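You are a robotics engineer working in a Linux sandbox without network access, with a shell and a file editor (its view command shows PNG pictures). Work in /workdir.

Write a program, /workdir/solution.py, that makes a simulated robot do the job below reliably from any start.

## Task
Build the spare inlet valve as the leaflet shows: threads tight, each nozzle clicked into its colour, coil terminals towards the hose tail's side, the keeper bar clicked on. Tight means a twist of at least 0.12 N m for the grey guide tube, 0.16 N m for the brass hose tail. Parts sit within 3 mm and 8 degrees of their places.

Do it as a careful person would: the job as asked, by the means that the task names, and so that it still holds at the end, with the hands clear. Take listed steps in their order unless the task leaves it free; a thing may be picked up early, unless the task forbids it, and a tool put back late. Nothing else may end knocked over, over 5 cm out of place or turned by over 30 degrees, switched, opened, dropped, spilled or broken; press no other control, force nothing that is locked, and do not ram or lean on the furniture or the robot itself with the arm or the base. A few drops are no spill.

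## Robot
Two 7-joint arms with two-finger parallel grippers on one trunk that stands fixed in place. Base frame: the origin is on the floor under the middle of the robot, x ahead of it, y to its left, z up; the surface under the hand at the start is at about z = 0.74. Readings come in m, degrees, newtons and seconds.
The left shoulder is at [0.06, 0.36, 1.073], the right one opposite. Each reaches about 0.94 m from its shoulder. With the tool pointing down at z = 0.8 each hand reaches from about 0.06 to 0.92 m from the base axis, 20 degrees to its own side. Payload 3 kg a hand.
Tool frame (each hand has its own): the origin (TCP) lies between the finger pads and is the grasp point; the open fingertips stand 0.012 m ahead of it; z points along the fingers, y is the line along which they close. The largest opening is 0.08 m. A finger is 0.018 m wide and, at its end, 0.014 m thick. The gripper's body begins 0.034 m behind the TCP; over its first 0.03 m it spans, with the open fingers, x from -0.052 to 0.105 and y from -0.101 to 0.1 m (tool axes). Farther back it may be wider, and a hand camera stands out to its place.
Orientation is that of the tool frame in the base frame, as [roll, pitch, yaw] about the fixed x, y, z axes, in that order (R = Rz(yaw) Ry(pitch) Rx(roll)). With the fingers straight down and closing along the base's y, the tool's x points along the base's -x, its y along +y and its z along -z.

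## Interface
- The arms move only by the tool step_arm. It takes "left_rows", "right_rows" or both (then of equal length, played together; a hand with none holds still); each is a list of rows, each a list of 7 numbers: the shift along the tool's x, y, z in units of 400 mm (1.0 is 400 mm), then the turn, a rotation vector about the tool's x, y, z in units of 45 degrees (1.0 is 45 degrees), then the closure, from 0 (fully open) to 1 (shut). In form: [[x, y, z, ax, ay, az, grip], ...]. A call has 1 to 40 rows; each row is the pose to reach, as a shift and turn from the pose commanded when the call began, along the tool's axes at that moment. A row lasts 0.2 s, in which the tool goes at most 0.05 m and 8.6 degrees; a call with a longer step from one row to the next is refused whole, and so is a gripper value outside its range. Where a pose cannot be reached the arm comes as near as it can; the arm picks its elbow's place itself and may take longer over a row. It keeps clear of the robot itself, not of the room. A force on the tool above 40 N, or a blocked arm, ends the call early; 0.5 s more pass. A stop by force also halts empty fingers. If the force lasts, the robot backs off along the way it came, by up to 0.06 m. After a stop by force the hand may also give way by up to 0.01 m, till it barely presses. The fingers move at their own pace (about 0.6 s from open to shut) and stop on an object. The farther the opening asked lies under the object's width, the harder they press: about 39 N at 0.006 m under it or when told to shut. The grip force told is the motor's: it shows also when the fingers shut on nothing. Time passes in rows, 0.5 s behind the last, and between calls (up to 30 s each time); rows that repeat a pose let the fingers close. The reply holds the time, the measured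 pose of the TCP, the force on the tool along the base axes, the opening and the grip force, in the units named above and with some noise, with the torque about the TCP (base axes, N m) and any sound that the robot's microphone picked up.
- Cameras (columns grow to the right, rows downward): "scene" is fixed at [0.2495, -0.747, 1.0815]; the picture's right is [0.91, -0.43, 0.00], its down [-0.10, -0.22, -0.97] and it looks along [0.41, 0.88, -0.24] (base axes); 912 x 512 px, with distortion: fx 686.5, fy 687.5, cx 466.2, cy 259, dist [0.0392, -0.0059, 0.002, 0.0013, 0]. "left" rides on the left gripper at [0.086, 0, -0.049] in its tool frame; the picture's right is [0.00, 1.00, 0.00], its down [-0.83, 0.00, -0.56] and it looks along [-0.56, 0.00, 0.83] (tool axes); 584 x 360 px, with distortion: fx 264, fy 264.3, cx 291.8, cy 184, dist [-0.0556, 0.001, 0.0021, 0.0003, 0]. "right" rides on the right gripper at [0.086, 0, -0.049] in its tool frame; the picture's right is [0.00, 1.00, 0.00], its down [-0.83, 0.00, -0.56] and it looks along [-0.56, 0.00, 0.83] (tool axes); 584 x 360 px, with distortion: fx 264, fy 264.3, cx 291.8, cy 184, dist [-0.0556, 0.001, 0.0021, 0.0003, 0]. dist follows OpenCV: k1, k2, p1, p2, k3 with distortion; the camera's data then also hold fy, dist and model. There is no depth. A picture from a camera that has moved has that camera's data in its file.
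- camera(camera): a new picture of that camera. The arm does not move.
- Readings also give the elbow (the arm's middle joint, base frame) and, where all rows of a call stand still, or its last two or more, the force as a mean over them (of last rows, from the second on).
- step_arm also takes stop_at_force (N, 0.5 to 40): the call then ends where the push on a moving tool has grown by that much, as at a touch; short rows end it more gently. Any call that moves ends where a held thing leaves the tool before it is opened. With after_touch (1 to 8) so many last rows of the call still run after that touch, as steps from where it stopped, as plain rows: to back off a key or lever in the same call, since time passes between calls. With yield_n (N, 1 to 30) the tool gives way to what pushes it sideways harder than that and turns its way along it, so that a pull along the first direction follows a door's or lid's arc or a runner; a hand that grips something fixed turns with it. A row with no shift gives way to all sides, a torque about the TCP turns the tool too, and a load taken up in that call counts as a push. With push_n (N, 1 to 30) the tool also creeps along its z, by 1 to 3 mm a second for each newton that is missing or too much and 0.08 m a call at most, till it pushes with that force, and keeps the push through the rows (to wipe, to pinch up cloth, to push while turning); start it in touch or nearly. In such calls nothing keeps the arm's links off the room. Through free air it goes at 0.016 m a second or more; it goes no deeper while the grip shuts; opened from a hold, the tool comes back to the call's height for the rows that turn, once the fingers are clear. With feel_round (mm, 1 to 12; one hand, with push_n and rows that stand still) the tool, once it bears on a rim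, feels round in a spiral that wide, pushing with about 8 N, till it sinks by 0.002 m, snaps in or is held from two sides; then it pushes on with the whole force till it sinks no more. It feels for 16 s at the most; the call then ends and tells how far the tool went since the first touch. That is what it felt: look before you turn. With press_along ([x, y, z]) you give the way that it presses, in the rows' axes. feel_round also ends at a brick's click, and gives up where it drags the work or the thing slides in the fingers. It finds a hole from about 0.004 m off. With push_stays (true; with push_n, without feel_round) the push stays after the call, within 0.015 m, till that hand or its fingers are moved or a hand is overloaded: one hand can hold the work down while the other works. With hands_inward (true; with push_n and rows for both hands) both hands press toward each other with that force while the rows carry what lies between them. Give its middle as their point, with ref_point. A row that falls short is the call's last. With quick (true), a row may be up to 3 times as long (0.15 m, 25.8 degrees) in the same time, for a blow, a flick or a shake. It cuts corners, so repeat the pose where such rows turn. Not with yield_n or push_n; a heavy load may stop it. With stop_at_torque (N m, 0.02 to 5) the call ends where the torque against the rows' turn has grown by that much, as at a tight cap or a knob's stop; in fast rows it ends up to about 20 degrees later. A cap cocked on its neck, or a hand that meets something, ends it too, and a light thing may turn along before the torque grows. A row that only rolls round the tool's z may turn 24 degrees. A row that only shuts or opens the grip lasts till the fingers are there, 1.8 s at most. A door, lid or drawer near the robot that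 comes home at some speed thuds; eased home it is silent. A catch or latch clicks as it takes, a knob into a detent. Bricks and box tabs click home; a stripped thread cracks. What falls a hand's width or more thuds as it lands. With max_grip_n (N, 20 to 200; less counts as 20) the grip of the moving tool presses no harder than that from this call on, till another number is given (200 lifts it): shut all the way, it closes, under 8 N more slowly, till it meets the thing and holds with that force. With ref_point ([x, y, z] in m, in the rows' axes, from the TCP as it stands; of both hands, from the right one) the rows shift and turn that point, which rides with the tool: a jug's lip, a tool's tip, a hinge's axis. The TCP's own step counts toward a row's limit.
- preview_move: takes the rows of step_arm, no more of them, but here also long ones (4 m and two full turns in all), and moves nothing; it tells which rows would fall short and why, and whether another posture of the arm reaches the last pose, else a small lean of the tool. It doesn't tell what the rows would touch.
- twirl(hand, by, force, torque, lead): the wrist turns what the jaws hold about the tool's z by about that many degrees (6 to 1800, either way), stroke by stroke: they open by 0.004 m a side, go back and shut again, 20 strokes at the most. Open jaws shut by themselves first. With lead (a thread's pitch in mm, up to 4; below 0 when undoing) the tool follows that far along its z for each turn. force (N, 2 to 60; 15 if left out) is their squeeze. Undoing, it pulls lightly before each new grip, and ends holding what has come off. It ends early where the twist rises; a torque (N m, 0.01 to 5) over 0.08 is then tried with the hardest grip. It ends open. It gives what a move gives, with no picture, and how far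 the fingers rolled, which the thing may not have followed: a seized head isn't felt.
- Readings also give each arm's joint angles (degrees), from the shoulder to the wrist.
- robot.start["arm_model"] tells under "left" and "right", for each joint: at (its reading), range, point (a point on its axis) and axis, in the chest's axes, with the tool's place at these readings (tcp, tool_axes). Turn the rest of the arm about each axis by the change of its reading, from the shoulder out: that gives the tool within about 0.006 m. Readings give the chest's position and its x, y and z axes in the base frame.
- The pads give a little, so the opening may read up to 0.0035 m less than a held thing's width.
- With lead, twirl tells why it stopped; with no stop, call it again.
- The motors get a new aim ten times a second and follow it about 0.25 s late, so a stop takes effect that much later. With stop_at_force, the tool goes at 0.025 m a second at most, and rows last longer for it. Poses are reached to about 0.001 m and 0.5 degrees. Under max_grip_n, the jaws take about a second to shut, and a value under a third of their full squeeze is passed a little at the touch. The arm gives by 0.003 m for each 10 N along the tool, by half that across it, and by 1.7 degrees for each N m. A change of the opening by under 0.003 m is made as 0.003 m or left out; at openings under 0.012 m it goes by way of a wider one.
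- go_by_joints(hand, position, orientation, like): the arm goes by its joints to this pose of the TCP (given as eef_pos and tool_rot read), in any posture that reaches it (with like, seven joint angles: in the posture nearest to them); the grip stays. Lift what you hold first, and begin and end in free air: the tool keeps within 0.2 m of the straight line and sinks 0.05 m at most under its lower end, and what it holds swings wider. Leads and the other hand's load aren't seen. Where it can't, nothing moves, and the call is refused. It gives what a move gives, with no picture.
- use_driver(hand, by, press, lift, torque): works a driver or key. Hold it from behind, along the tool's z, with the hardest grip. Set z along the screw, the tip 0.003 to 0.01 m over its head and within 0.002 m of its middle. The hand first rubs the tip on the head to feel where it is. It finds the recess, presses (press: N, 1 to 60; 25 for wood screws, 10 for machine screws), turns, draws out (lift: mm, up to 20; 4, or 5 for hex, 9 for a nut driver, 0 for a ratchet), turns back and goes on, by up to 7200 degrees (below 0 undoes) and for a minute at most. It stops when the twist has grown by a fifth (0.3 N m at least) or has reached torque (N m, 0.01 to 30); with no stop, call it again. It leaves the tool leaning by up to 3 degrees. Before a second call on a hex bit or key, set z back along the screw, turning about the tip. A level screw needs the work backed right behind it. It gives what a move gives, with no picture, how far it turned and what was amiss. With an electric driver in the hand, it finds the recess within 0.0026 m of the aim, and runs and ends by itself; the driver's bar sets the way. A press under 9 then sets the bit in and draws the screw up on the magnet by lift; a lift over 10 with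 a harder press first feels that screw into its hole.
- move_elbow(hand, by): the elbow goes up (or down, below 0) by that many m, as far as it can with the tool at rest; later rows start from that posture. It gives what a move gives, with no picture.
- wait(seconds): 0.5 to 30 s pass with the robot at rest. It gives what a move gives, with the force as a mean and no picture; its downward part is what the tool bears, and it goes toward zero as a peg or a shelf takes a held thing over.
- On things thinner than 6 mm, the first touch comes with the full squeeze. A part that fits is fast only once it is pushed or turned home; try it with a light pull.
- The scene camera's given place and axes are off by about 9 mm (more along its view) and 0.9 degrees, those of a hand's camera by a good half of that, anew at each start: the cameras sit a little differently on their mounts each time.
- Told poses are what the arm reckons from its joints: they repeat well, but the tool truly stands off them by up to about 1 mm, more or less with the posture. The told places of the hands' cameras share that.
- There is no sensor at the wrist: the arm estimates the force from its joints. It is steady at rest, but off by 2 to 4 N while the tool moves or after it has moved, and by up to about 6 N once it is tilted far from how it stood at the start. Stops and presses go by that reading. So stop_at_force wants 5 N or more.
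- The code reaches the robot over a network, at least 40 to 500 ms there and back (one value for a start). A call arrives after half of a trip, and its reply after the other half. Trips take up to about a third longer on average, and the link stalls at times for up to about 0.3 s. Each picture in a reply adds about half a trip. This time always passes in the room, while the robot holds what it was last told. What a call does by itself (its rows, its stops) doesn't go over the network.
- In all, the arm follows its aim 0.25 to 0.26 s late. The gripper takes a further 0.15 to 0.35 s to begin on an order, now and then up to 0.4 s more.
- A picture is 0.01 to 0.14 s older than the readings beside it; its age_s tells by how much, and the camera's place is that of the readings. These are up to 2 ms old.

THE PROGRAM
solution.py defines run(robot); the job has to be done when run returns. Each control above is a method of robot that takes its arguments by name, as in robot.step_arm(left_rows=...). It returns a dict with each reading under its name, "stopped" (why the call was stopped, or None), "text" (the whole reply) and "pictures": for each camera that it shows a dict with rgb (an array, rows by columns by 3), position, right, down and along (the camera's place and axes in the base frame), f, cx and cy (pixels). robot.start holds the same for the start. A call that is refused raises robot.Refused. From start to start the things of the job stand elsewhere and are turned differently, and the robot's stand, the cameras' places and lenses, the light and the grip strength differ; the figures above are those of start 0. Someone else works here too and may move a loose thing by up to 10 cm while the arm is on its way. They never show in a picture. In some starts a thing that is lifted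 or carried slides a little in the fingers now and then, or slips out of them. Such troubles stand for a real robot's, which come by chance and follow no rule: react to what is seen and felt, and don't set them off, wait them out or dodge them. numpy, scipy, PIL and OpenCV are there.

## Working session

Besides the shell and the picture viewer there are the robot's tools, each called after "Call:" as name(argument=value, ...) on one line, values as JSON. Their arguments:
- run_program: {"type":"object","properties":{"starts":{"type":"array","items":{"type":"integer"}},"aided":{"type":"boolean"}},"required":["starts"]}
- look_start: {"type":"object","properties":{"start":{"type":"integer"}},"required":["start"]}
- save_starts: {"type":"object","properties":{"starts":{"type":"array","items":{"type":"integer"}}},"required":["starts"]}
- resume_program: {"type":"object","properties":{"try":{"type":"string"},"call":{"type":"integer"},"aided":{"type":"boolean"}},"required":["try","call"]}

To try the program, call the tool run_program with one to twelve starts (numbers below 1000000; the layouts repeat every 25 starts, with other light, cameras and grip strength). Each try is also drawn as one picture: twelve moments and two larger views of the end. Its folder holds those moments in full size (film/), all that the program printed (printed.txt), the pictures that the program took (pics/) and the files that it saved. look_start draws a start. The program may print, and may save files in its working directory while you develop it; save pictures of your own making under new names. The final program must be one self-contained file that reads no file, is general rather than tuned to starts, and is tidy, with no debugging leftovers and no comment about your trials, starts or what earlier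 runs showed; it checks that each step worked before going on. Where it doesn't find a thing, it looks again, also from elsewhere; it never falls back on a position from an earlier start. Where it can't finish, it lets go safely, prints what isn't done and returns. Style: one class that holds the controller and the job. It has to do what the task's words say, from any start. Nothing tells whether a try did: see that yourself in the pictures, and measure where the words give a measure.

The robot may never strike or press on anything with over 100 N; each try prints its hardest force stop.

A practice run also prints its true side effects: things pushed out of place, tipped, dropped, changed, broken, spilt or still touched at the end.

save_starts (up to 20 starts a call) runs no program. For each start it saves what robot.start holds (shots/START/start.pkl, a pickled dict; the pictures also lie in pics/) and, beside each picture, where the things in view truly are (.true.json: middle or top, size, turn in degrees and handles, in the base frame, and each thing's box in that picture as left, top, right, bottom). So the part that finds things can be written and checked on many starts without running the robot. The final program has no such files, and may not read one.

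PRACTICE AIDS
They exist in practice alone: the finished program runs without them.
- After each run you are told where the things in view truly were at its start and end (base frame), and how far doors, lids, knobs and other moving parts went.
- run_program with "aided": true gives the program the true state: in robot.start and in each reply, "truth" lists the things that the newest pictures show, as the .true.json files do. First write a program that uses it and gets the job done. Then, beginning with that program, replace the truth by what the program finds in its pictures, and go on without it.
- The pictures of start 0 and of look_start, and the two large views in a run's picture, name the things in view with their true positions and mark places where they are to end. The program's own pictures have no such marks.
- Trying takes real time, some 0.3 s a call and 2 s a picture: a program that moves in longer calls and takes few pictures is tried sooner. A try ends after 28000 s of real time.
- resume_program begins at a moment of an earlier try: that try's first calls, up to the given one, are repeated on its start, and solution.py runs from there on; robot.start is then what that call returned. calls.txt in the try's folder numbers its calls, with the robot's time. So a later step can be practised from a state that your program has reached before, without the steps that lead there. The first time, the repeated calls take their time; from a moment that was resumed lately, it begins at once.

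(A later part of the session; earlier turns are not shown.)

```bash
cd /workdir && cat dev/p2.py
```

```text
# ---------------------------------------------------------------- reach and room

SHOULDER = np.array([60, 360, 1073])
HAND = [block((-27, 27), (-103, 103), (-50, -33)), block((-33, 33), (-103, 103), (-105, -50)),
        block((-54, -25), (-25, 25), (-95, -48)), block((25, 66), (-15, 15), (-100, -52)),
        block((66, 107), (-22, 22), (-85, -39)), block((-48, 48), (-48, 48), (-260, -105))]
HAND_SKIN, LEAFLET_SKIN = skin_of(HAND, 9), skin_of(LEAFLET, 9)
BOARD_SKIN = skin_of([BOARD])
FIXED_SKIN = np.vstack([skin_of(BODY + FIXTURES),
                        BOARD_SKIN[((BOARD_SKIN == BOARD.low) | (BOARD_SKIN == BOARD.high))[:, :2].any(1)]])
PAD = 2.2
SPINS = np.array([turn(Z, degrees) for degrees in range(0, 360, 15)])
FINE_SPINS = np.array([*SPINS, *(turn(Z, half + more) for half in (0, 180) for more in (-10, -5, 5, 10))])
LEANS = np.array([0, -5, 5, -10, 10, -15, 15, -22, 22, -30, 30])


def across(vectors, axes):
    """The unit vectors at right angles to the axes that come nearest to the vectors."""
    return unit(vectors - (vectors * axes).sum(-1, keepdims=True) * axes)


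def posture(hand, tools):
    """For each tool pose, roughly: the span from shoulder to wrist, the wrist's bend and its roll from mid-range."""
    tools = np.asarray(tools)
    forearm = flange = tools[..., :3, 3] - 207 * tools[..., :3, 2] - SHOULDER * [1, SIDE[hand], 1]
    for _ in range(3):
        wrist = flange - 88 * across(forearm, tools[..., :3, 2])
        span = norm(wrist, axis=-1, keepdims=True)
        cosine = np.minimum((span ** 2 + 393 ** 2 - 327 ** 2) / (2 * 393 * span), 1)
        forearm = cosine * unit(wrist) + np.sqrt(1 - cosine ** 2) * across(-Z, unit(wrist))
    x, y, z = np.moveaxis((forearm[..., None] * tools[..., :3, :3]).sum(-2), -1, 0)
    roll = wrapped(45 - SIDE[hand] * np.degrees(np.arctan2(y, -x)))
    return span[..., 0], np.degrees(np.arccos(np.clip(z, -1, 1))), roll


def strain(hand, tools):
    """For each tool pose, a cost that grows near the arm's limits and is infinite beyond them."""
    span, bend, roll = posture(hand, tools)
    excess = np.maximum([(span - 690) / 12, (32 - bend) / 10, (abs(roll) - 90) / 35], 0)
    return np.where((span < 715) & (bend > 14) & (abs(roll) < 150), (excess ** 2).sum(0), np.inf)


def gap_to(points, shape, tool):
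    """The least gap, up to 10 mm, between the points and a shape that rides on the tool."""
    local = (points - tool[:3, 3]) @ tool[:3, :3]
    local = local[local[:, 2] < 22]
    least = 10
    for solid in shape:
        near = local[(abs(local[:, 0] - (solid.low[0] + solid.high[0]) / 2) < (solid.high[0] - solid.low[0]) / 2 + 10)
                     & (local[:, 2] < solid.high[2] + 10)]
        least = distance([solid], near).min(initial=least)
    return least


def crowding(tool, opening, points, board):
    """A cost that grows as the gripper comes near the points or the ground, and is infinite where it touches."""
    shape = fingers(opening) + HAND
    if headroom(carry(tool, corners_of(shape)), board) < 0.4:
        return np.inf
    gap = gap_to(points, shape, tool)
    return max(6 - gap, 0) ** 2 / 4 if gap > 1 else np.inf


def grasps(heights, pitches, spins):
    """Tool poses in a part's frame that close square to its axis, each with a cost.

    At pitch 0 the tool comes from the part's top; at 90 from its side, with the camera towards the foot.
    """
    poses = [spins @ shift(z=height) @ turn(Y, -pitch) @ DOWN @ shift(z=-PAD)
             for height in heights for pitch in pitches]
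    return np.concatenate(poses), np.repeat(np.arange(len(heights)), len(pitches) * len(spins)) * 1.0


def leaning(hand, point, degrees):
    """The turn that leans an upright tool at the point back towards its shoulder."""
    return turn(unit(np.cross(point - SHOULDER * [1, SIDE[hand], 1], Z)), degrees)


def rough_grasps(hand, part):
    """Tool poses in a part's frame that close on it any way round, each with a cost."""
    poses, costs = [], []
    for share, lean, aside in itertools.product((0.5, 0.25, 0.75, 0, 1), (0, 8, 15, 22, 30), (0, -4, 4, -8, 8)):
        spot = carry(part.pose, share * part.kind.length * Z)
        tools = inv(part.pose) @ shift(*spot) @ leaning(hand, spot, lean) @ SPINS @ DOWN @ shift(aside, 0, -PAD)
        askew = np.degrees(np.arcsin(np.minimum(abs(tools[:, 2, 1]), 1)))
        poses.append(tools)
        costs.append(np.minimum(askew, 95 - askew) / 6 + abs(aside) / 4 + abs(share - 0.5) * 4)
    return np.concatenate(poses), np.concatenate(costs)


def bite(kind, grasp):
    """The width of the part between the pads, the middle of that width and the length on which both pads bear."""
    local = carry(inv(grasp), kind.skin)
    local = local[(abs(local[:, 0]) < 9) & (local[:, 2] > -6) & (local[:, 2] < 12)]
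    if not len(local):
        return 0, 0, 0
    ys = local[:, 1]
    bearing_on = [local[(edge < 0.6) & (local[:, 2] < 9.6), ::2] for edge in (ys - ys.min(), ys.max() - ys)]
    return np.ptp(ys), (ys.min() + ys.max()) / 2, min(norm(np.ptp(spots, axis=0)) if len(spots) else 0
                                                      for spots in bearing_on)


def fits_part(kind, grasp, width):
    """Whether the gripper touches nothing of the part but its grip."""
    return gap_to(kind.skin, fingers(width + 4) + HAND, grasp) > 1.1


def slant(tools):
    """The angle between each tool's axis and straight down."""
    return np.degrees(np.arccos(np.clip(-tools[..., 2, 2], -1, 1)))


def corners_of(shape):
    return np.vstack([solid.corners for solid in shape])


def lowest(shape, pose):
    return carry(pose, corners_of(shape))[:, 2].min()


def meeting_attitude(giver, giving, taking):
    """How to turn a part so that the two grasps on it face each other, each leaning in from its own side."""
    apart = unit(giving[:3, 2] - taking[:3, 2])
    down = across(giving[:3, 2] + taking[:3, 2] + (giving[:3, 0] + taking[:3, 0]) / 4, apart)
    attitude = np.eye(4)
    inward = -SIDE[giver] * Y
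    attitude[:3, :3] = np.transpose([inward, -Z, np.cross(inward, -Z)]) @ [apart, down, np.cross(apart, down)]
    return attitude


def glide(hand, start, end, pace, turning=8):
    """Poses from start to end, at most a pace apart, that roll the way round which the last joint allows."""
    swing = unit(np.cross(start[:3, 2], end[:3, 2])) * angle(start[:3, 2], end[:3, 2])
    rest = bearing((inv(turn(swing) @ start) @ end)[:3, 0])
    ways = []
    for roll in sorted((rest, rest - 360, rest + 360), key=abs):
        count = int(max(norm(end[:3, 3] - start[:3, 3]) / pace, np.hypot(norm(swing), roll) / turning)) + 1
        ways.append([nudged(start @ turn(Z, share * roll), share * np.r_[end[:3, 3] - start[:3, 3], swing])
                     for share in np.arange(1, count + 1) / count])
        if abs(np.diff(posture(hand, [start] + ways[-1])[2])).max() < 120:
            return ways[-1]
    return ways[0]


def thinned(poses, pace):
    """As few of the poses as keep each step within the pace and 8 degrees."""
    kept = [poses[0]]
    for pose, following in zip(poses[1:], poses[2:]):
        step = offset(kept[-1], following)
        if norm(step[:3]) > pace or norm(step[3:]) > 8.2:
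            kept.append(pose)
    return kept + [poses[-1]]


def cells_of(points):
    return tuple(np.clip((points[..., k] - low) / 2, 0, 649).astype(int) for k, low in enumerate((100, -650)))


def relief(points, margin):
    """A map of the heights that keep a margin from the table and from the points on it."""
    heights = np.full((650, 650), points[:, 2].min(), np.float32)
    np.maximum.at(heights, cells_of(points), points[:, 2])
    return cv2.dilate(heights, cv2.getStructuringElement(cv2.MORPH_ELLIPSE, (margin + 1, margin + 1))) + margin


def lifts(heights, poses, skin):
    """How far each pose has to rise for a skin that rides on it to clear the map of heights."""
    clouds = (carry(np.float32(pose), skin) for pose in poses)
    return np.array([(heights[cells_of(points)] - points[:, 2]).max() for points in clouds])


def gripper_skin(opening):
    return np.float32(np.vstack([skin_of(fingers(opening), 5), HAND_SKIN]))


def risk(board, points):
    """How bad a fall from each point would be: worse from higher up and near the table's edge."""
    x, _, z = carry(inv(board), points).T
    return np.maximum(z + 11, 0) * (1 + 3 * np.exp((TABLE_EDGE - x) / 60))


def course(hand, start, goal, heights, skin, board, hug):
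    """Poses over the heights from above the start to above the goal, on the lowest of some bowed ways."""
    straight = np.array([start] + glide(hand, start, goal, 4, 2))
    shares = np.linspace(0, np.pi, len(straight))[:, None]
    aside, best = np.cross(Z, goal[:3, 3] - start[:3, 3]), (np.inf, straight)
    for bow, wave in itertools.product((0, 0.12, -0.12, 0.25, -0.25, 0.4, -0.4), (0, 0.12, -0.12) if hug else [0]):
        poses = straight.copy()
        poses[:, :3, 3] += (bow * np.sin(shares) + wave * np.sin(2 * shares)) * aside
        way = np.r_[0, np.cumsum(np.maximum(norm(np.diff(poses[:, :2, 3], axis=0), axis=1), 2))]
        rise = lifts(heights, poses, skin)
        rise[[0, -1]] = np.maximum(rise[[0, -1]], 0)
        levels = poses[:, 2, 3] + (rise if hug else np.maximum(rise, 0))
        poses[:, 2, 3] = (levels - np.maximum(abs(way - way[:, None]) - 4, 0)).max(1)
        cost = way[-1] * ((risk(board, poses[:, :3, 3]) + 2 * np.minimum(strain(hand, poses), 200)).mean() + 10)
        best = min(best, (cost, poses), key=lambda option: option[0])
    return list(best[1])
```

```bash
cd /workdir && sed -n 200,505p dev/p1.py
```

```text
def screened(shape, eye, points, slack=0.15):
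    """Which of the points the shape hides from the eye."""
    sight = points - eye + 1e-9

    def between(k, low, high):
        a, b = (low - eye[k]) / sight[:, k], (high - eye[k]) / sight[:, k]
        return np.minimum(a, b), np.maximum(a, b)

    def within(radius, at):
        start = eye[:2] - at
        a, b = (sight[:, :2] ** 2).sum(1), sight[:, :2] @ start
        root = np.sqrt(np.maximum(b * b - a * (start @ start - radius ** 2), 0))
        return (-b - root) / a, (-b + root) / a

    def common(*spans):
        return np.max([span[0] for span in spans], 0), np.min([span[1] for span in spans], 0)

    hidden = np.zeros(len(points), bool)
    for solid in shape:
        if solid.radius:
            spans = [within(solid.radius - slack, solid.at), between(2, solid.low[2], solid.high[2] - slack)]
        else:
            spans = [between(k, solid.low[k] + slack, solid.high[k] - slack) for k in range(3)]
        enter, leave = np.clip(common(*spans), 0, 1)
        hit = leave > enter + 1e-5
        if solid.radius and solid.bore:
            hollow = common(within(solid.bore + slack, solid.at),
                            between(2, solid.floor - slack, solid.high[2] + 1))
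            hit &= (hollow[0] > enter) | (hollow[1] < leave)
        hidden |= hit
    return hidden


# ---------------------------------------------------------------- pictures

def camera_pose(picture):
    pose = shift(*1000 * np.asarray(picture["position"]))
    axes = np.transpose([picture["right"], picture["down"], picture["along"]])
    pose[:3, :3] = Rotation.from_matrix(axes).as_matrix()
    return pose


def straightened(picture):
    """The picture without its distortion, and its camera matrix."""
    lens = np.array([[picture["f"], 0, picture["cx"]], [0, picture["fy"], picture["cy"]], [0, 0, 1]])
    maps = cv2.initUndistortRectifyMap(lens, np.asarray(picture["dist"]), None, lens,
                                       picture["rgb"].shape[1::-1], cv2.CV_32FC1)
    rgb = np.asarray(picture["rgb"], np.float32)
    return cv2.remap(rgb, *maps, cv2.INTER_CUBIC, borderMode=cv2.BORDER_REPLICATE), lens


def table_colour(rgb):
    pixels = rgb[:250].reshape(-1, 3)
    low, high = np.percentile(pixels.sum(1), (85, 98))
    return pixels[(pixels.sum(1) >= low) & (pixels.sum(1) <= high)].mean(0)


def colour_bits(rgb, white):
    """For each pixel, one bit for every colour that it may have."""
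    smooth = np.maximum(cv2.GaussianBlur(rgb, (0, 0), 0.7) / np.float32(white), 0)
    red, green, blue = np.log(smooth + 0.04).transpose(2, 0, 1)
    warm, cool, light = red - green, blue - green, smooth.max(2)
    hue, depth = np.degrees(np.arctan2(cool, warm)), np.hypot(warm, cool)
    tint = light - smooth.min(2)
    inner = (tint > 0.36 * cv2.dilate(tint, np.ones((5, 5)))) | (depth > 0.6)
    tests = {colour: inner & (hue > low) & (hue < high) & (depth > least) for colour, low, high, least in (
        (RED, -8, 20, 0.2), (BRICK, -30, -3, 0.16), (ORANGE, -68, -26, 0.42),
        (YELLOW, -105, -64, 0.2), (GREEN, -160, -120, 0.22), (BLUE, 92, 145, 0.2))}
    near_blue = cv2.dilate(np.uint8(tests[BLUE] & (depth > 0.3)), np.ones((5, 5))) > 0
    tests[RED] |= tests[BRICK] & (cv2.dilate(np.uint8(tests[RED] & (depth > 0.7)), np.ones((7, 7))) > 0)
    tests[GREY] = (cool > np.where(light < 0.2, -0.04, 0.042)) & (warm > -0.11) & (depth < 0.22) & ~near_blue
    tests[STEEL] = (abs(cool) < 0.08) & (abs(warm) < 0.09) & (light < 0.55)
    tests[PALE] = (depth < 0.14) & (warm > -0.1) & (light > 0.3)
    tests[MAT] = (warm < -0.11) & (warm > -0.45) & (cool < 0.06) & (cool > -0.25) & (light < 0.6)
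    tests[DARK] = smooth[..., 0] < 0.5 * cv2.dilate(smooth[..., 0], np.ones((31, 31)))
    return sum(test * np.uint16(colour) for colour, test in tests.items())


def eye_of(view):
    return view.tool @ view.mount


def projection(view):
    return view.lens @ inv(eye_of(view))[:3]


def project(view, points):
    matrix = projection(view)
    image = np.asarray(points) @ matrix[:, :3].T + matrix[:, 3]
    return image[..., :2] / np.maximum(image[..., 2:], 5)


def on_plane(view, pixels, height):
    """Where the sight lines through the pixels meet a level plane."""
    eye = eye_of(view)
    sight = np.c_[pixels, np.ones(len(pixels))] @ (eye[:3, :3] @ inv(view.lens)).T
    return eye[:3, 3] + sight * (height - eye[2, 3]) / np.minimum(sight[:, 2:], -0.05)


def paint(canvas, view, shape, pose, value, grow=0):
    for solid in shape:
        hull = cv2.convexHull(np.int32(np.round(project(view, carry(pose, solid.corners)))))
        cv2.fillConvexPoly(canvas, hull, value)
        if grow:
            cv2.polylines(canvas, [hull], True, value, 2 * grow)


def open_pixels(view, things=(), grow=2):
    """The pixels that show neither the fingers nor any of the things."""
    clear = np.ones(view.rgb.shape[:2], np.uint8)
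    for shape, pose in [(fingers(view.opening), view.tool), *things]:
        paint(clear, view, shape, pose, 0, grow)
    return clear


def edge_offsets(view, pixels, normals, reach):
    """How far along each normal the nearest clear edge lies, and how clear it is."""
    steps = np.arange(-reach - 1, reach + 1.01, 0.25)
    profile = 0
    for aside in (-0.7, 0, 0.7):
        spots = (pixels + aside * normals[:, ::-1] * [1, -1])[:, None] + steps[:, None] * normals[:, None]
        profile = profile + cv2.remap(view.smooth, np.float32(spots), None, cv2.INTER_CUBIC) / 3
    slope, steps = norm(profile[:, 4:] - profile[:, :-4], axis=2), steps[3:-3]
    before, here, after = slope[:, :-2], slope[:, 1:-1], slope[:, 2:]
    merit = ((here >= before) & (here > after)) * here * np.exp(-0.8 * (steps / reach) ** 2)
    best = np.arange(len(pixels)), merit.argmax(1)
    bend = np.minimum(before[best] - 2 * here[best] + after[best], -1e-6)
    found = steps[best[1]] + np.clip(0.125 * (before[best] - after[best]) / bend, -0.25, 0.25)
    return found, (merit[best] > 0) * np.clip((here[best] - 3) / 10, 0, 1)


def in_sight(view, points, screens):
    """Which of the points are in the picture and hidden by none of the screens."""
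    eye, pixels = eye_of(view)[:3, 3], project(view, points)
    keep = ((pixels > 6) & (pixels < np.subtract(view.rgb.shape[1::-1], 7))).all(1)
    for screen, at in screens:
        keep[keep] = ~screened(screen, carry(inv(at), eye), carry(inv(at), points[keep]))
    return keep


def edge_terms(view, shape, pose, screens, reach):
    """A shape's visible edge points, with the pull that the picture has on each.

    Returns the points, the pixels that each moves per millimetre, its offset and its weight.
    """
    points, ways = outline(shape, carry(inv(pose), eye_of(view)[:3, 3]))
    points, ways = carry(pose, points), ways @ pose[:3, :3].T
    keep = in_sight(view, points, [(shape, pose), *screens])
    points, ways, pixels = points[keep], ways[keep], project(view, points[keep])
    if not len(points):
        return points, points, np.zeros(0), np.zeros(0)
    normals = (project(view, points + 0.1 * ways) - pixels)[:, ::-1] * [1, -1]
    normals /= norm(normals, axis=1, keepdims=True) + 1e-12
    pulls = np.transpose([((project(view, points + 0.01 * axis) - pixels) * normals).sum(1) * 100
                          for axis in np.eye(3)])
    offsets, weights = edge_offsets(view, pixels, normals, reach)
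    return points, pulls, offsets, weights / (1 + (offsets / (0.3 * reach)) ** 2)


def levers(points, pulls, origin):
    """Pixels per step of nudged() for points that turn about the origin."""
    return np.c_[pulls, np.radians(np.cross(points - origin, pulls))]


def rough_board(views, height):
    """The valve's frame from the smallest rectangle round the mat."""
    spots = []
    for view in views:
        mat = cv2.morphologyEx(np.uint8(view.bits & MAT > 0) & open_pixels(view, grow=10),
                               cv2.MORPH_OPEN, np.ones((7, 7)))
        contours = [c[:, 0] for c in cv2.findContours(mat, cv2.RETR_EXTERNAL, cv2.CHAIN_APPROX_NONE)[0]]
        if contours:
            spots.append(on_plane(view, max(contours, key=cv2.contourArea), height)[:, :2])
    if not spots:
        return None
    middle, size, yaw = cv2.minAreaRect(np.float32(np.vstack(spots)))
    if abs(min(size) - 2 * MAT_HALF[0]) > 60 or abs(max(size) - 2 * MAT_HALF[1]) > 90:
        return None
    yaw = (yaw + 90 * (size[0] > size[1]) + 90) % 180 - 90
    return shift(*middle, height) @ turn(Z, yaw) @ shift(*-MAT_MIDDLE)


def calibrate_on_mat(views, board):
    """Moves one camera's mount until the mat's border is a true rectangle in all of its views."""
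    mount, told = views[0].mount, views[0].mount.copy()

    def beyond(view, pixels, frame):
        spots = carry(inv(frame), on_plane(view, pixels, frame[2, 3]))[:, :2]
        return (abs(spots - MAT_MIDDLE) - MAT_HALF).max(1)

    borders = []
    for view in views:
        mat = cv2.morphologyEx(np.uint8(view.bits & MAT > 0), cv2.MORPH_OPEN, np.ones((3, 3)))
        contours = cv2.findContours(mat, cv2.RETR_EXTERNAL, cv2.CHAIN_APPROX_NONE)[0]
        pixels = np.vstack([c[::3, 0] for c in contours if len(c) > 150] or [np.zeros((0, 2), int)])
        clear = cv2.erode(open_pixels(view, grow=14), np.ones((5, 5)), borderValue=0)
        borders.append(pixels[(clear[pixels[:, 1], pixels[:, 0]] > 0) & (abs(beyond(view, pixels, board)) < 30)])

    grains = [abs(beyond(view, pixels + [1, 0], board) - beyond(view, pixels, board)
                  + 1j * (beyond(view, pixels + [0, 1], board) - beyond(view, pixels, board))) + 0.1
              for view, pixels in zip(views, borders)]

    def placed(values):
        mount[:] = nudged(told, values[:6])
        return nudged(board, np.r_[values[6:8], 0, 0, 0, values[8]])

    def misfit(values):
        frame = placed(values)
        misses = [beyond(view, pixels, frame) / grain + values[9]
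                  for view, pixels, grain in zip(views, borders, grains)]
        return np.concatenate(misses + [values[:6] / [10, 10, 10, 1, 1, 1]])

    values = np.zeros(10)
    for scale in (8, 2, 0.7):
        values = least_squares(misfit, values, loss="cauchy", f_scale=scale).x
    if DBG: print(values[9])
    return placed(values)


def calibrate_on_body(views, body, reaches=(6, 5, 4, 3, 3, 2, 2, 2, 1.5, 1.5, 1.5)):
    """Refines one camera's mount and the body's pose on the edges of the body and the finger pads."""
    mount = views[0].mount
    damping = np.diag([0.5] * 3 + [5] * 3 + [0.5] * 3 + [1e9, 1e9, 5])
    for reach in reaches:
        slopes, offsets, weights = [], [], []
        for view in views:
            jaws = [(fingers(view.opening), view.tool)]
            for shape, pose, screens in ((BODY, body, jaws), (pads(view.opening), view.tool, [])):
                points, pulls, found, trust = edge_terms(view, shape, pose, screens, reach)
                own = -levers(carry(inv(view.tool), points), pulls @ view.tool[:3, :3], mount[:3, 3])
                slopes.append(np.c_[own, levers(points, pulls, body[:3, 3]) * (shape is BODY)])
                offsets.append(found)
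                weights.append(trust * (1 if shape is BODY else 0.3))
        slopes, offsets, weights = np.vstack(slopes), np.concatenate(offsets), np.concatenate(weights)
        step = np.linalg.solve(slopes.T @ (slopes * weights[:, None]) + damping, slopes.T @ (weights * offsets))
        mount[:] = nudged(mount, step[:6])
        body = nudged(body, step[6:])
    return body, weights.mean()


def refine(shape, guess, sights, doubt, reaches=(2.5, 2, 1.5, 1.5, 1.5), frame=np.eye(4)):
    """Fits a pose to the edges in some (view, screens) pairs, within a doubt about the guess along a frame's axes.

    Returns the pose and how well the edges bear it out, from 0 to 1.
    """
    axes = np.kron(np.eye(2), frame[:3, :3])
    pose, stiffness = guess, axes / np.square(doubt) @ axes.T
    for reach in reaches:
        points, pulls, offsets, weights = map(np.concatenate, zip(*[
            edge_terms(view, shape, pose, screens, reach) for view, screens in sights]))
        if len(points) < 12:
            return pose, 0.0
        slopes = levers(points, pulls, pose[:3, 3])
        step = np.linalg.solve(slopes.T @ (slopes * weights[:, None]) + stiffness,
                               slopes.T @ (weights * offsets) - stiffness @ offset(guess, pose))
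        pose = nudged(pose, step)
    return pose, weights.mean()


def sights_of(views, things):
    return [(view, [(fingers(view.opening), view.tool), *things]) for view in views]


def mimics(things, colour):
    """The solids among the things that could be taken for something of a colour."""
    return [([solid], pose) for shape, pose in things for solid in shape
            if solid.colour & (WARM if colour & WARM else colour)]


def window(view, things, point, colour):
    """A view, with the pixels in which none of the things hides or mimics something of a colour at a point."""
    ends = np.array([point, point + 5 * unit(eye_of(view)[:3, 3] - point)])
    nearer = [([solid], pose) for shape, pose in things for solid in shape
              if np.diff(distance([solid], carry(inv(pose), ends))) < 0]
    return view, open_pixels(view, nearer + mimics(things, colour), grow=1)


def cover(kind, poses, windows, cell, moves=np.zeros((1, 3))):
    """How well a shape covers its colours in some (view, clear pixels) pairs.

    Returns the right less the wrong area for each pose and each move of it, and the whole area for each pose.
    """
    shape, poses = [solid for solid in kind.shape if solid.colour], np.asarray(poses)
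    turns, places = poses[:, :3, :3].transpose(0, 2, 1), poses[:, None, :3, 3]
    middles = np.array([(solid.low + solid.high) / 2 for solid in shape]) @ turns + places
    middle = middles.mean((0, 1))
    colours = np.array(list({solid.colour for solid in shape}), np.uint16)
    weights = np.where(colours == kind.colour, 1, 0.6)
    scores, areas = np.zeros((len(poses), len(moves))), np.zeros((len(poses), 2))
    for view, clear in windows:
        eye = eye_of(view)
        zoom = max((middle - eye[:3, 3]) @ eye[:3, 2], 30) / view.lens[0, 0] / cell
        outlines = [zoom * project(view, solid.corners @ turns + places) for solid in shape]
        every = np.concatenate(outlines, 1).reshape(-1, 2)
        low = every.min(0)
        size = np.minimum(np.ptp(every, axis=0), 250).astype(int) + 2
        slides = zoom * (project(view, middle + moves) - project(view, middle))
        rim = int(min(abs(slides).max(), 100)) + 1
        crop = np.c_[np.eye(2) * zoom, rim - low], tuple(size + 2 * rim)
        bits, seen = (cv2.warpAffine(layer, *crop, flags=cv2.INTER_NEAREST) for layer in (view.bits, clear))
        gains = np.float32(np.where(bits[..., None] & colours, weights, -0.6 * weights) * seen[..., None])
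        for n, order in enumerate(np.argsort(-norm(middles - eye[:3, 3], axis=2))):
            canvas = np.zeros(size[::-1], np.uint16)
            for k in order:
                hull = cv2.convexHull(np.int32(8 * (outlines[k][n] - low)))
```

```bash
cd /workdir && sed -n 1,345p dev/p3.py
```

```text
# ---------------------------------------------------------------- the job

def seats_of(kinds, x, ys, entry, rest, home):
    """Places in the valve, with the heights of a part's foot: clear above it, first resting, and home."""
    return [Record(kind=kind, x=x, y=y, entry=entry, rest=rest, home=home, done=False) for kind, y in zip(kinds, ys)]


def station(hand, x, y, z, yaw):
    """A pose with the tool down, given for the left hand and mirrored for the right."""
    return shift(x, SIDE[hand] * y, z) @ turn(Z, SIDE[hand] * yaw) @ DOWN


TIGHT = {TAIL.name: 0.16, TUBE.name: 0.12}
PEEKS = [shift(0, 40, -50), shift(0, -40, -50)]
SURVEY = [(520, 220, 990, 0), (720, 260, 970, 0), (660, 400, 970, -90), (660, 130, 950, -90)]
SEARCHES = [[(770, 330, 920, 0), (800, 230, 920, 70), (620, 300, 920, 50), (690, 100, 920, 20), (520, 90, 920, -20)],
            [(790, 450, 900, -60), (560, 450, 900, -50), (500, 330, 900, 30), (580, 220, 900, -130),
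             (770, 170, 900, -70), (610, 60, 890, -45), (680, 200, 890, -100)]]


class ValveBuilder:
    """Controls both arms and their cameras, and builds the valve."""

    def __init__(self, robot):
        self.robot, self.reading = robot, robot.start
        self.aim = {hand: self.tool(hand) for hand in SIDE}
        self.opening = {hand: self.width(hand) for hand in SIDE}
        self.held = dict.fromkeys(SIDE)
        self.cameras = {}
        for hand in SIDE:
            told = inv(self.tool(hand)) @ camera_pose(robot.start["pictures"][hand])
            self.cameras[hand] = Record(told=told, mount=told.copy(), white=None)
        self.body = self.leaflet = None
        self.parts, self.steps, self.checked, self.misses = [], [], [], []

    # ------------------------------------------------------------ arms

    def tool(self, hand):
        pose = shift(*1000 * np.asarray(self.reading[hand + "_eef_pos"]))
        pose[:3, :3] = Rotation.from_euler("xyz", self.reading[hand + "_tool_rot"], degrees=True).as_matrix()
        return pose

    def width(self, hand):
        return 1000 * self.reading[hand + "_gripper_width"]

    def push(self, hand):
        return norm(self.reading[hand + "_contact_force"])

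    def play(self, paths, **options):
        """Runs each hand through its list of poses. Returns why that stopped early, or None."""
        count = max(map(len, paths.values()))
        for first in range(0, count, 40):
            rows = {}
            for hand, path in paths.items():
                poses = (path + path[-1:] * count)[first:min(first + 40, count)]
                steps = [offset(np.eye(4), inv(self.aim[hand]) @ pose) for pose in poses]
                closure = float(np.clip(1 - self.opening[hand] / 80, 0, 1))
                rows[hand + "_rows"] = [[*step[:3] / 400, *step[3:] / 45, closure] for step in steps]
                self.aim[hand] = poses[-1]
            self.reading = self.robot.step_arm(**rows, **options)
            for hand in paths:
                miss = offset(self.aim[hand], self.tool(hand))
                if self.reading["stopped"] or "push_n" in options or norm(miss) > 2.5 and self.push(hand) < 6:
                    self.aim[hand] = self.tool(hand)
                elif self.push(hand) < 6:
                    self.aim[hand] = nudged(self.aim[hand], 0.3 * miss)
            for hand, hold in self.held.items():
                if hold and (self.width(hand) < 2.5 or not hold.rough and abs(self.width(hand) - hold.width) > 3):
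                    raise RuntimeError(f"the {hold.part.kind.name} slipped in the {hand} hand")
            if self.reading["stopped"]:
                return self.reading["stopped"]
        return None

    def follow(self, hand, poses):
        """Goes through the poses in free air."""
        stopped = self.play({hand: poses})
        if not stopped and norm(offset(self.tool(hand), poses[-1])) > 2.5:
            stopped = self.play({hand: glide(hand, self.aim[hand], poses[-1], 10)})
        if stopped or norm(offset(self.tool(hand), poses[-1])) > 8:
            raise RuntimeError(f"the {hand} hand did not get where it was sent ({stopped})")

    def move(self, hand, goal, pace=20):
        self.follow(hand, glide(hand, self.aim[hand], goal, pace) + [goal])

    def feel(self, hand, goal, force=6, pace=2):
        """Goes straight to the goal, or till it touches something. Returns how far short it stopped."""
        self.play({hand: glide(hand, self.aim[hand], goal, pace)}, stop_at_force=force)
        return norm(goal[:3, 3] - self.tool(hand)[:3, 3])

    def grip(self, hand, opening):
        self.opening[hand] = opening
        if self.play({hand: [self.aim[hand]]}):
            self.play({hand: [self.aim[hand]]})

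    def heights(self, margin):
        """The map of heights over all that is known on the table and not in a hand."""
        held = [id(hold.part) for hold in self.held.values() if hold]
        return relief(np.vstack([carry(self.body, FIXED_SKIN), carry(self.body, BOARD_SKIN),
                                 carry(self.leaflet, LEAFLET_SKIN)]
                                + [carry(part.pose, part.kind.skin) for part in self.parts if id(part) not in held]),
                      margin)

    def travel(self, hand, goal):
        """Goes over the things on the table to a pose. A part is carried low and slowly, so that it can't fall far."""
        hold, start = self.held[hand], self.aim[hand]
        skin = gripper_skin(max(self.opening[hand], self.width(hand)))
        if hold:
            skin = np.vstack([skin, carry(inv(hold.grasp), hold.part.kind.skin[::3])], dtype=np.float32)
            heights, pace = self.heights(6) + 4, 14
        else:
            heights, pace = np.maximum(self.heights(14), self.body[2, 3] + 70), 40
        way = thinned(course(hand, start, goal, heights, skin, self.body, hug=bool(hold)), pace)
        self.follow(hand, glide(hand, start, way[0], pace) + way + glide(hand, way[-1], goal, pace / 2) + [goal])

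    def twisted(self, hand):
        """How far the arm's two rolling joints have strayed from the posture with the elbow up."""
        return abs(np.array(self.reading[hand + "_joint angles"])[[2, 4]]).max()

    def park(self, hand):
        """Takes an empty hand out of the way, with its elbow up."""
        goal = station(hand, 480, 470, 960, 0)
        if norm(offset(self.aim[hand], goal)) > 10:
            self.travel(hand, goal)
        if self.twisted(hand) > 30:
            self.reading = self.robot.go_by_joints(hand=hand, position=list(goal[:3, 3] / 1000),
                                                   orientation=[180, 0, 180], like=[-15, -10, 0, 148, 0, 42, -15])
            self.aim[hand] = self.tool(hand)

    # ------------------------------------------------------------ seeing

    def look(self, hand):
        picture, camera, tool = self.robot.camera(camera=hand)["pictures"][hand], self.cameras[hand], self.tool(hand)
        tool[:3, :3] = camera_pose(picture)[:3, :3] @ camera.told[:3, :3].T
        rgb, lens = straightened(picture)
        if camera.white is None:
            camera.white = table_colour(rgb)
        return Record(hand=hand, tool=tool, mount=camera.mount, lens=lens, rgb=rgb, opening=self.width(hand),
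                      smooth=cv2.GaussianBlur(rgb, (0, 0), 0.5), bits=colour_bits(rgb, camera.white), white=camera.white)

    def things(self, but=None):
        """The shape and pose of everything known on the table."""
        fixed = [(BODY, self.body), (LEAFLET, self.leaflet)] + [([solid], self.body) for solid in FIXTURES]
        return fixed + [(part.kind.shape, part.pose) for part in self.parts if part is not but]

    def obstacles(self, point, but):
        """Points on everything that a gripper near the point could touch."""
        points = np.vstack([carry(self.body, FIXED_SKIN), carry(self.leaflet, LEAFLET_SKIN)]
                           + [carry(part.pose, part.kind.skin) for part in self.parts if part is not but])
        reach = norm(points[:, :2] - point[:2], axis=1)
        return points[(reach < 70) | ((reach < 200) & (points[:, 2] > point[2] - 25))]

    def sweep(self):
        """Wide pictures of the table from both hands."""
        views, aside = [], 20 * np.sin(len(self.misses) * np.array([1, 2, 0, 3]))
        self.opening = dict.fromkeys(SIDE, 80)
        for place in SURVEY:
            goals = {hand: station(hand, *place + aside) for hand in SIDE}
            if self.play({hand: glide(hand, self.aim[hand], goal, 45) + [goal] * 2 for hand, goal in goals.items()}):
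                raise RuntimeError("the arms were stopped while looking round")
            views += [self.look(hand) for hand in SIDE]
        return views

    def tour(self, hand, tools):
        """Pictures from one hand at some poses, each moved where needed to be within reach and clear of things."""
        self.park(OTHER[hand])
        self.opening[hand], views = 80, []
        for tool in tools:
            while np.isinf(strain(hand, tool)) and tool[0, 3] > 500:
                tool = shift(-8, 8 * np.sign(SIDE[hand] * SHOULDER[1] - tool[1, 3])) @ tool
            self.travel(hand, shift(z=max(lifts(self.heights(14), [tool], gripper_skin(80))[0], 0)) @ tool)
            views.append(self.look(hand))
        return views

    def valve_views(self, hand):
        return self.tour(hand, [self.body @ station(hand, x, y, 129, yaw)
                                for x, y, yaw in ((-25, 0, -80), (-45, -20, 0), (-25, -20, 60))])

    def survey(self):
        """Finds the valve, calibrates both cameras on it and finds the parts."""
        for camera in self.cameras.values():
            camera.mount[:] = camera.told
        views = self.sweep()
        board = rough_board(views, 751)
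        if board is None:
            raise RuntimeError("the work board was not found")
        boards = {hand: calibrate_on_mat([view for view in views if view.hand == hand], board) for hand in SIDE}
        self.body = boards["left"]
        self.leaflet = find_leaflet(views, self.body)
        if self.leaflet is None:
            self.leaflet = self.body @ shift(125, 0, -11) @ turn(Y, LEAFLET_LEAN)
        for hand in ("right", "left"):
            wide = [view for view in views if view.hand == hand][-1]
            views += self.valve_views(hand)
            boards[hand], support = calibrate_on_body([wide] + views[-3:], boards[hand])
            if DBG: print("body", hand, boards[hand][:3, 3], support)
        if norm(offset(boards["left"], boards["right"])) > 3:
            raise RuntimeError("the two cameras disagree on the valve body's place")
        self.body = nudged(boards["left"], offset(boards["left"], boards["right"]) / 2)
        self.steps = [seats_of([STRAINER], INLET_X, [0], 46, 22, 22), seats_of([TAIL], INLET_X, [0], 60, 29, 23.3),
                      seats_of([PLUNGER] * 4, 0, ROW, 46, 28, 28), seats_of([TUBE] * 4, 0, ROW, 66, 28.5, 24.3),
                      seats_of(port_nozzles(views, self.body), PORT_X, ROW, 45, 31, 25.5),
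                      seats_of([COIL] * 4, 0, ROW, 91, 39.3, 39.3), seats_of([BAR], 0, [0], 91, 74, 69.5)]
        self.take_stock(views)

    def missing(self):
        """The names of the parts that the valve needs and that have not been found."""
        needed = Counter(seat.kind.name for step in self.steps for seat in step)
        return list(needed - Counter(part.kind.name for part in self.parts))

    def take_stock(self, views):
        """Finds the loose parts in the pictures, and looks from more places while one is missing."""
        for places in [[]] + SEARCHES:
            for hand in SIDE if places else []:
                views = views + self.tour(hand, [station(hand, *place) for place in places])
            self.parts = [part for part in self.parts if part.seat]
            self.parts += find_parts(views, self.things(), self.body)
            if DBG: print("missing", self.missing())
            if not self.missing():
                return

    def viewpoint(self, hand, part, hover):
        """A pose from which the camera sees the part from another side than it does from the hover pose."""
        middle, mount = middle_of(part.kind, part.pose), self.cameras[hand].mount
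        points, things, best = self.obstacles(middle, part), self.things(part), (np.inf, hover @ shift(0, 40, -40))
        for lean, spin, gap in itertools.product((0, 15, 30), SPINS, (100, 62)):
            tool = shift(*middle) @ leaning(hand, middle, lean) @ spin @ DOWN @ shift(z=-gap)
            eyes = [(pose @ mount)[:3, 3] for pose in (tool, hover)]
            cost = strain(hand, tool) + lean / 10 + (max(45 - angle(eyes[0] - middle, eyes[1] - middle), 0) / 10) ** 2
            cost += abs(posture(hand, tool)[2] - posture(hand, hover)[2]) / 60 + abs(gap - 62) / 20
            if part.kind is COIL:
                cost += min(abs(bearing(-carry(inv(part.pose), eye))) / 20 for eye in eyes) ** 2
            if cost < best[0]:
                cost += crowding(shift(z=-15) @ tool, self.opening[hand], points, self.body)
                best = min(best, (cost + 8 * hidden_share(part, things, eyes[0]), tool), key=lambda option: option[0])
        return best[1]

    def inspect(self, hand, part, hover):
        """Measures a loose part's pose from close by, and ends at the hover pose."""
        views, kind, middle = [], part.kind, middle_of(part.kind, part.pose)
        for tool in (self.viewpoint(hand, part, hover), hover):
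            self.travel(hand, tool)
            views.append(self.look(hand))
        things = self.things(part)
        found = identify([kind], middle, [window(view, things, middle, kind.colour) for view in views],
                         things, self.body, [part.pose])
        if found is None:
            raise RuntimeError(f"the {kind.name} is not where it was")
        if DBG: print("inspect", found.share, found.support, offset(part.pose, found.pose), [label_vote(view, found.pose) for view in views if kind is COIL])
        part.pose = found.pose
        if kind is COIL and sum(label_vote(view, part.pose) for view in views) < -0.1:
            part.pose = part.pose @ COIL_OVER

    def review(self, seats):
        """Measures the body anew and looks at the parts in these seats. One that doesn't sit right counts as loose."""
        hand = min(SIDE, key=lambda hand: norm(self.aim[hand][:2, 3] - self.body[:2, 3]))
        views, fitted = self.valve_views(hand), [part for part in self.parts if part.seat]
        body, support = refine(BODY, self.body, sights_of(views, self.things()[1:]), [1, 1, 0.01, 1e-3, 1e-3, 1])
        if DBG: print("review body", offset(self.body, body)[[0, 1, 5]], support)
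        for part in fitted:
            part.pose = body @ inv(self.body) @ part.pose
        self.body = body
        for part in [part for part in fitted if any(part.seat is seat for seat in seats)]:
            kind, sights = part.kind, sights_of(views, self.things(part))
            pose, support = refine([solid for solid in kind.shape if part.seat.home + solid.high[2] > 36], part.pose,
                                   sights, [1, 1, 2, 3, 3, 8 if kind is COIL else 1], (4, 3, 2.5, 2, 1.5, 1.5))
            share = share_shown(kind.shape, part.pose, kind.colour, sights)
            miss = offset(part.pose, pose)
            if DBG: print(kind.name[:4], miss, share, support)
            if share < 0.55 or norm(miss[:3]) > 2.8 or abs(miss[5]) > 6:
                part.seat.done = False
                if kind.name not in TIGHT or share < 0.4:
                    part.seat = None
                raise RuntimeError(f"the {kind.name} does not sit right")

    # ------------------------------------------------------------ planning

    def try_grasp(self, hand, part, grasp, points, rough):
        """A hold on a part near the grasp, with the best opening and clear of the ground, or None."""
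        width, middle, _ = bite(part.kind, grasp)
        if not 0 < width < 62 or abs(middle) > 0.6 and not rough:
            return None
        best = Record(cost=np.inf)
        for slack, drag, price in [(10, 0, 0), (5, 0, 2)] + [(26, 8, 1), (26, -8, 1)] * (part.kind is BAR):
            tool = part.pose @ grasp @ shift(y=middle + drag)
            short = max(0.6 - headroom(carry(tool, corners_of(fingers(width + slack))), self.body), 0) / -tool[2, 2]
            if short < 9 and price < best.cost:
                cost = price + (short / 4) ** 2 + crowding(tool @ shift(z=-short), width + slack, points, self.body)
                if cost < best.cost:
                    best = Record(hand=hand, part=part, grasp=grasp @ shift(0, middle, -short), width=width,
                                  slack=slack, drag=drag, rough=rough, cost=cost, giver=None)
        if np.isfinite(best.cost):
            final, _, length = bite(part.kind, best.grasp)
            if final > width - 0.7 and length > 1.5 and fits_part(part.kind, best.grasp, width):
                best.cost += max(5 - length, 0) / 2
                return best
        return None

    def picks(self, part, rough=False):
        """The holds on a loose part, cheapest first: by its top if it stands, else by its foot, or any rough one."""
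        kind, tilt, middle = part.kind, tilt_of(part.pose), middle_of(part.kind, part.pose)
        first = turn(Z, bearing(part.pose[2, :3]) if tilt > 5 and (tilt > 45 or kind is not COIL) else 0)
        points, holds = self.obstacles(middle, part), []
        for hand in SIDE:
            if rough:
                poses, costs = rough_grasps(hand, part)
            elif tilt < 45:
                poses, costs = grasps([kind.top], LEANS, first @ SPINS)
                costs += slant(poses) / 8
            else:
                poses, costs = grasps(kind.foot, LEANS + tilt, first @ FINE_SPINS)
            tools = part.pose @ poses
            costs += np.where(slant(tools) < 38, slant(tools) / 12, np.inf) + 6 * abs(tools[:, 2, 1])
            costs += strain(hand, tools) + abs(posture(hand, tools)[2] - posture(hand, self.aim[hand])[2]) / 100
            costs += norm(self.aim[hand][:3, 3] - middle) / 250
            for miss in self.misses:
                alike = np.exp(-norm(tools[:, :3, :3] - miss[:3, :3], axis=(1, 2)) ** 2 / 0.2)
                costs += (norm(tools[:, :3, 3] - miss[:3, 3], axis=1) < 15) * (2 + 8 * alike)
            least = np.inf
            for k in np.argsort(costs):
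                if costs[k] >= least + (10 if tilt < 45 and not rough else 1.5):
                    break
                if hold := self.try_grasp(hand, part, poses[k], points, rough):
                    hold.cost += costs[k]
                    least = min(least, hold.cost)
                    holds.append(hold)
        return sorted(holds, key=lambda hold: hold.cost)

    def setting(self, hold, poses, points):
        """The cost of the best of some poses in which to let go of a held part, and that pose."""
        tools = np.array(poses) @ hold.grasp
        costs = strain(hold.hand, tools) + abs(posture(hold.hand, tools)[2] - 45) / 200
        best = np.inf, None
        for k in np.argsort(costs):
            if costs[k] < best[0]:
                cost = costs[k] + crowding(tools[k], hold.width + 7, points, self.body)
                best = (cost, poses[k]) if cost < best[0] else best
        return best

    def seat_poses(self, seat):
        return [self.body @ shift(seat.x, seat.y, seat.home) @ turn(Z, degrees) for degrees in seat.kind.turns]

    def spare_poses(self, part, upright):
        """Poses on the freest spot of the mat that both hands reach: upright, or lying with the top away."""
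```

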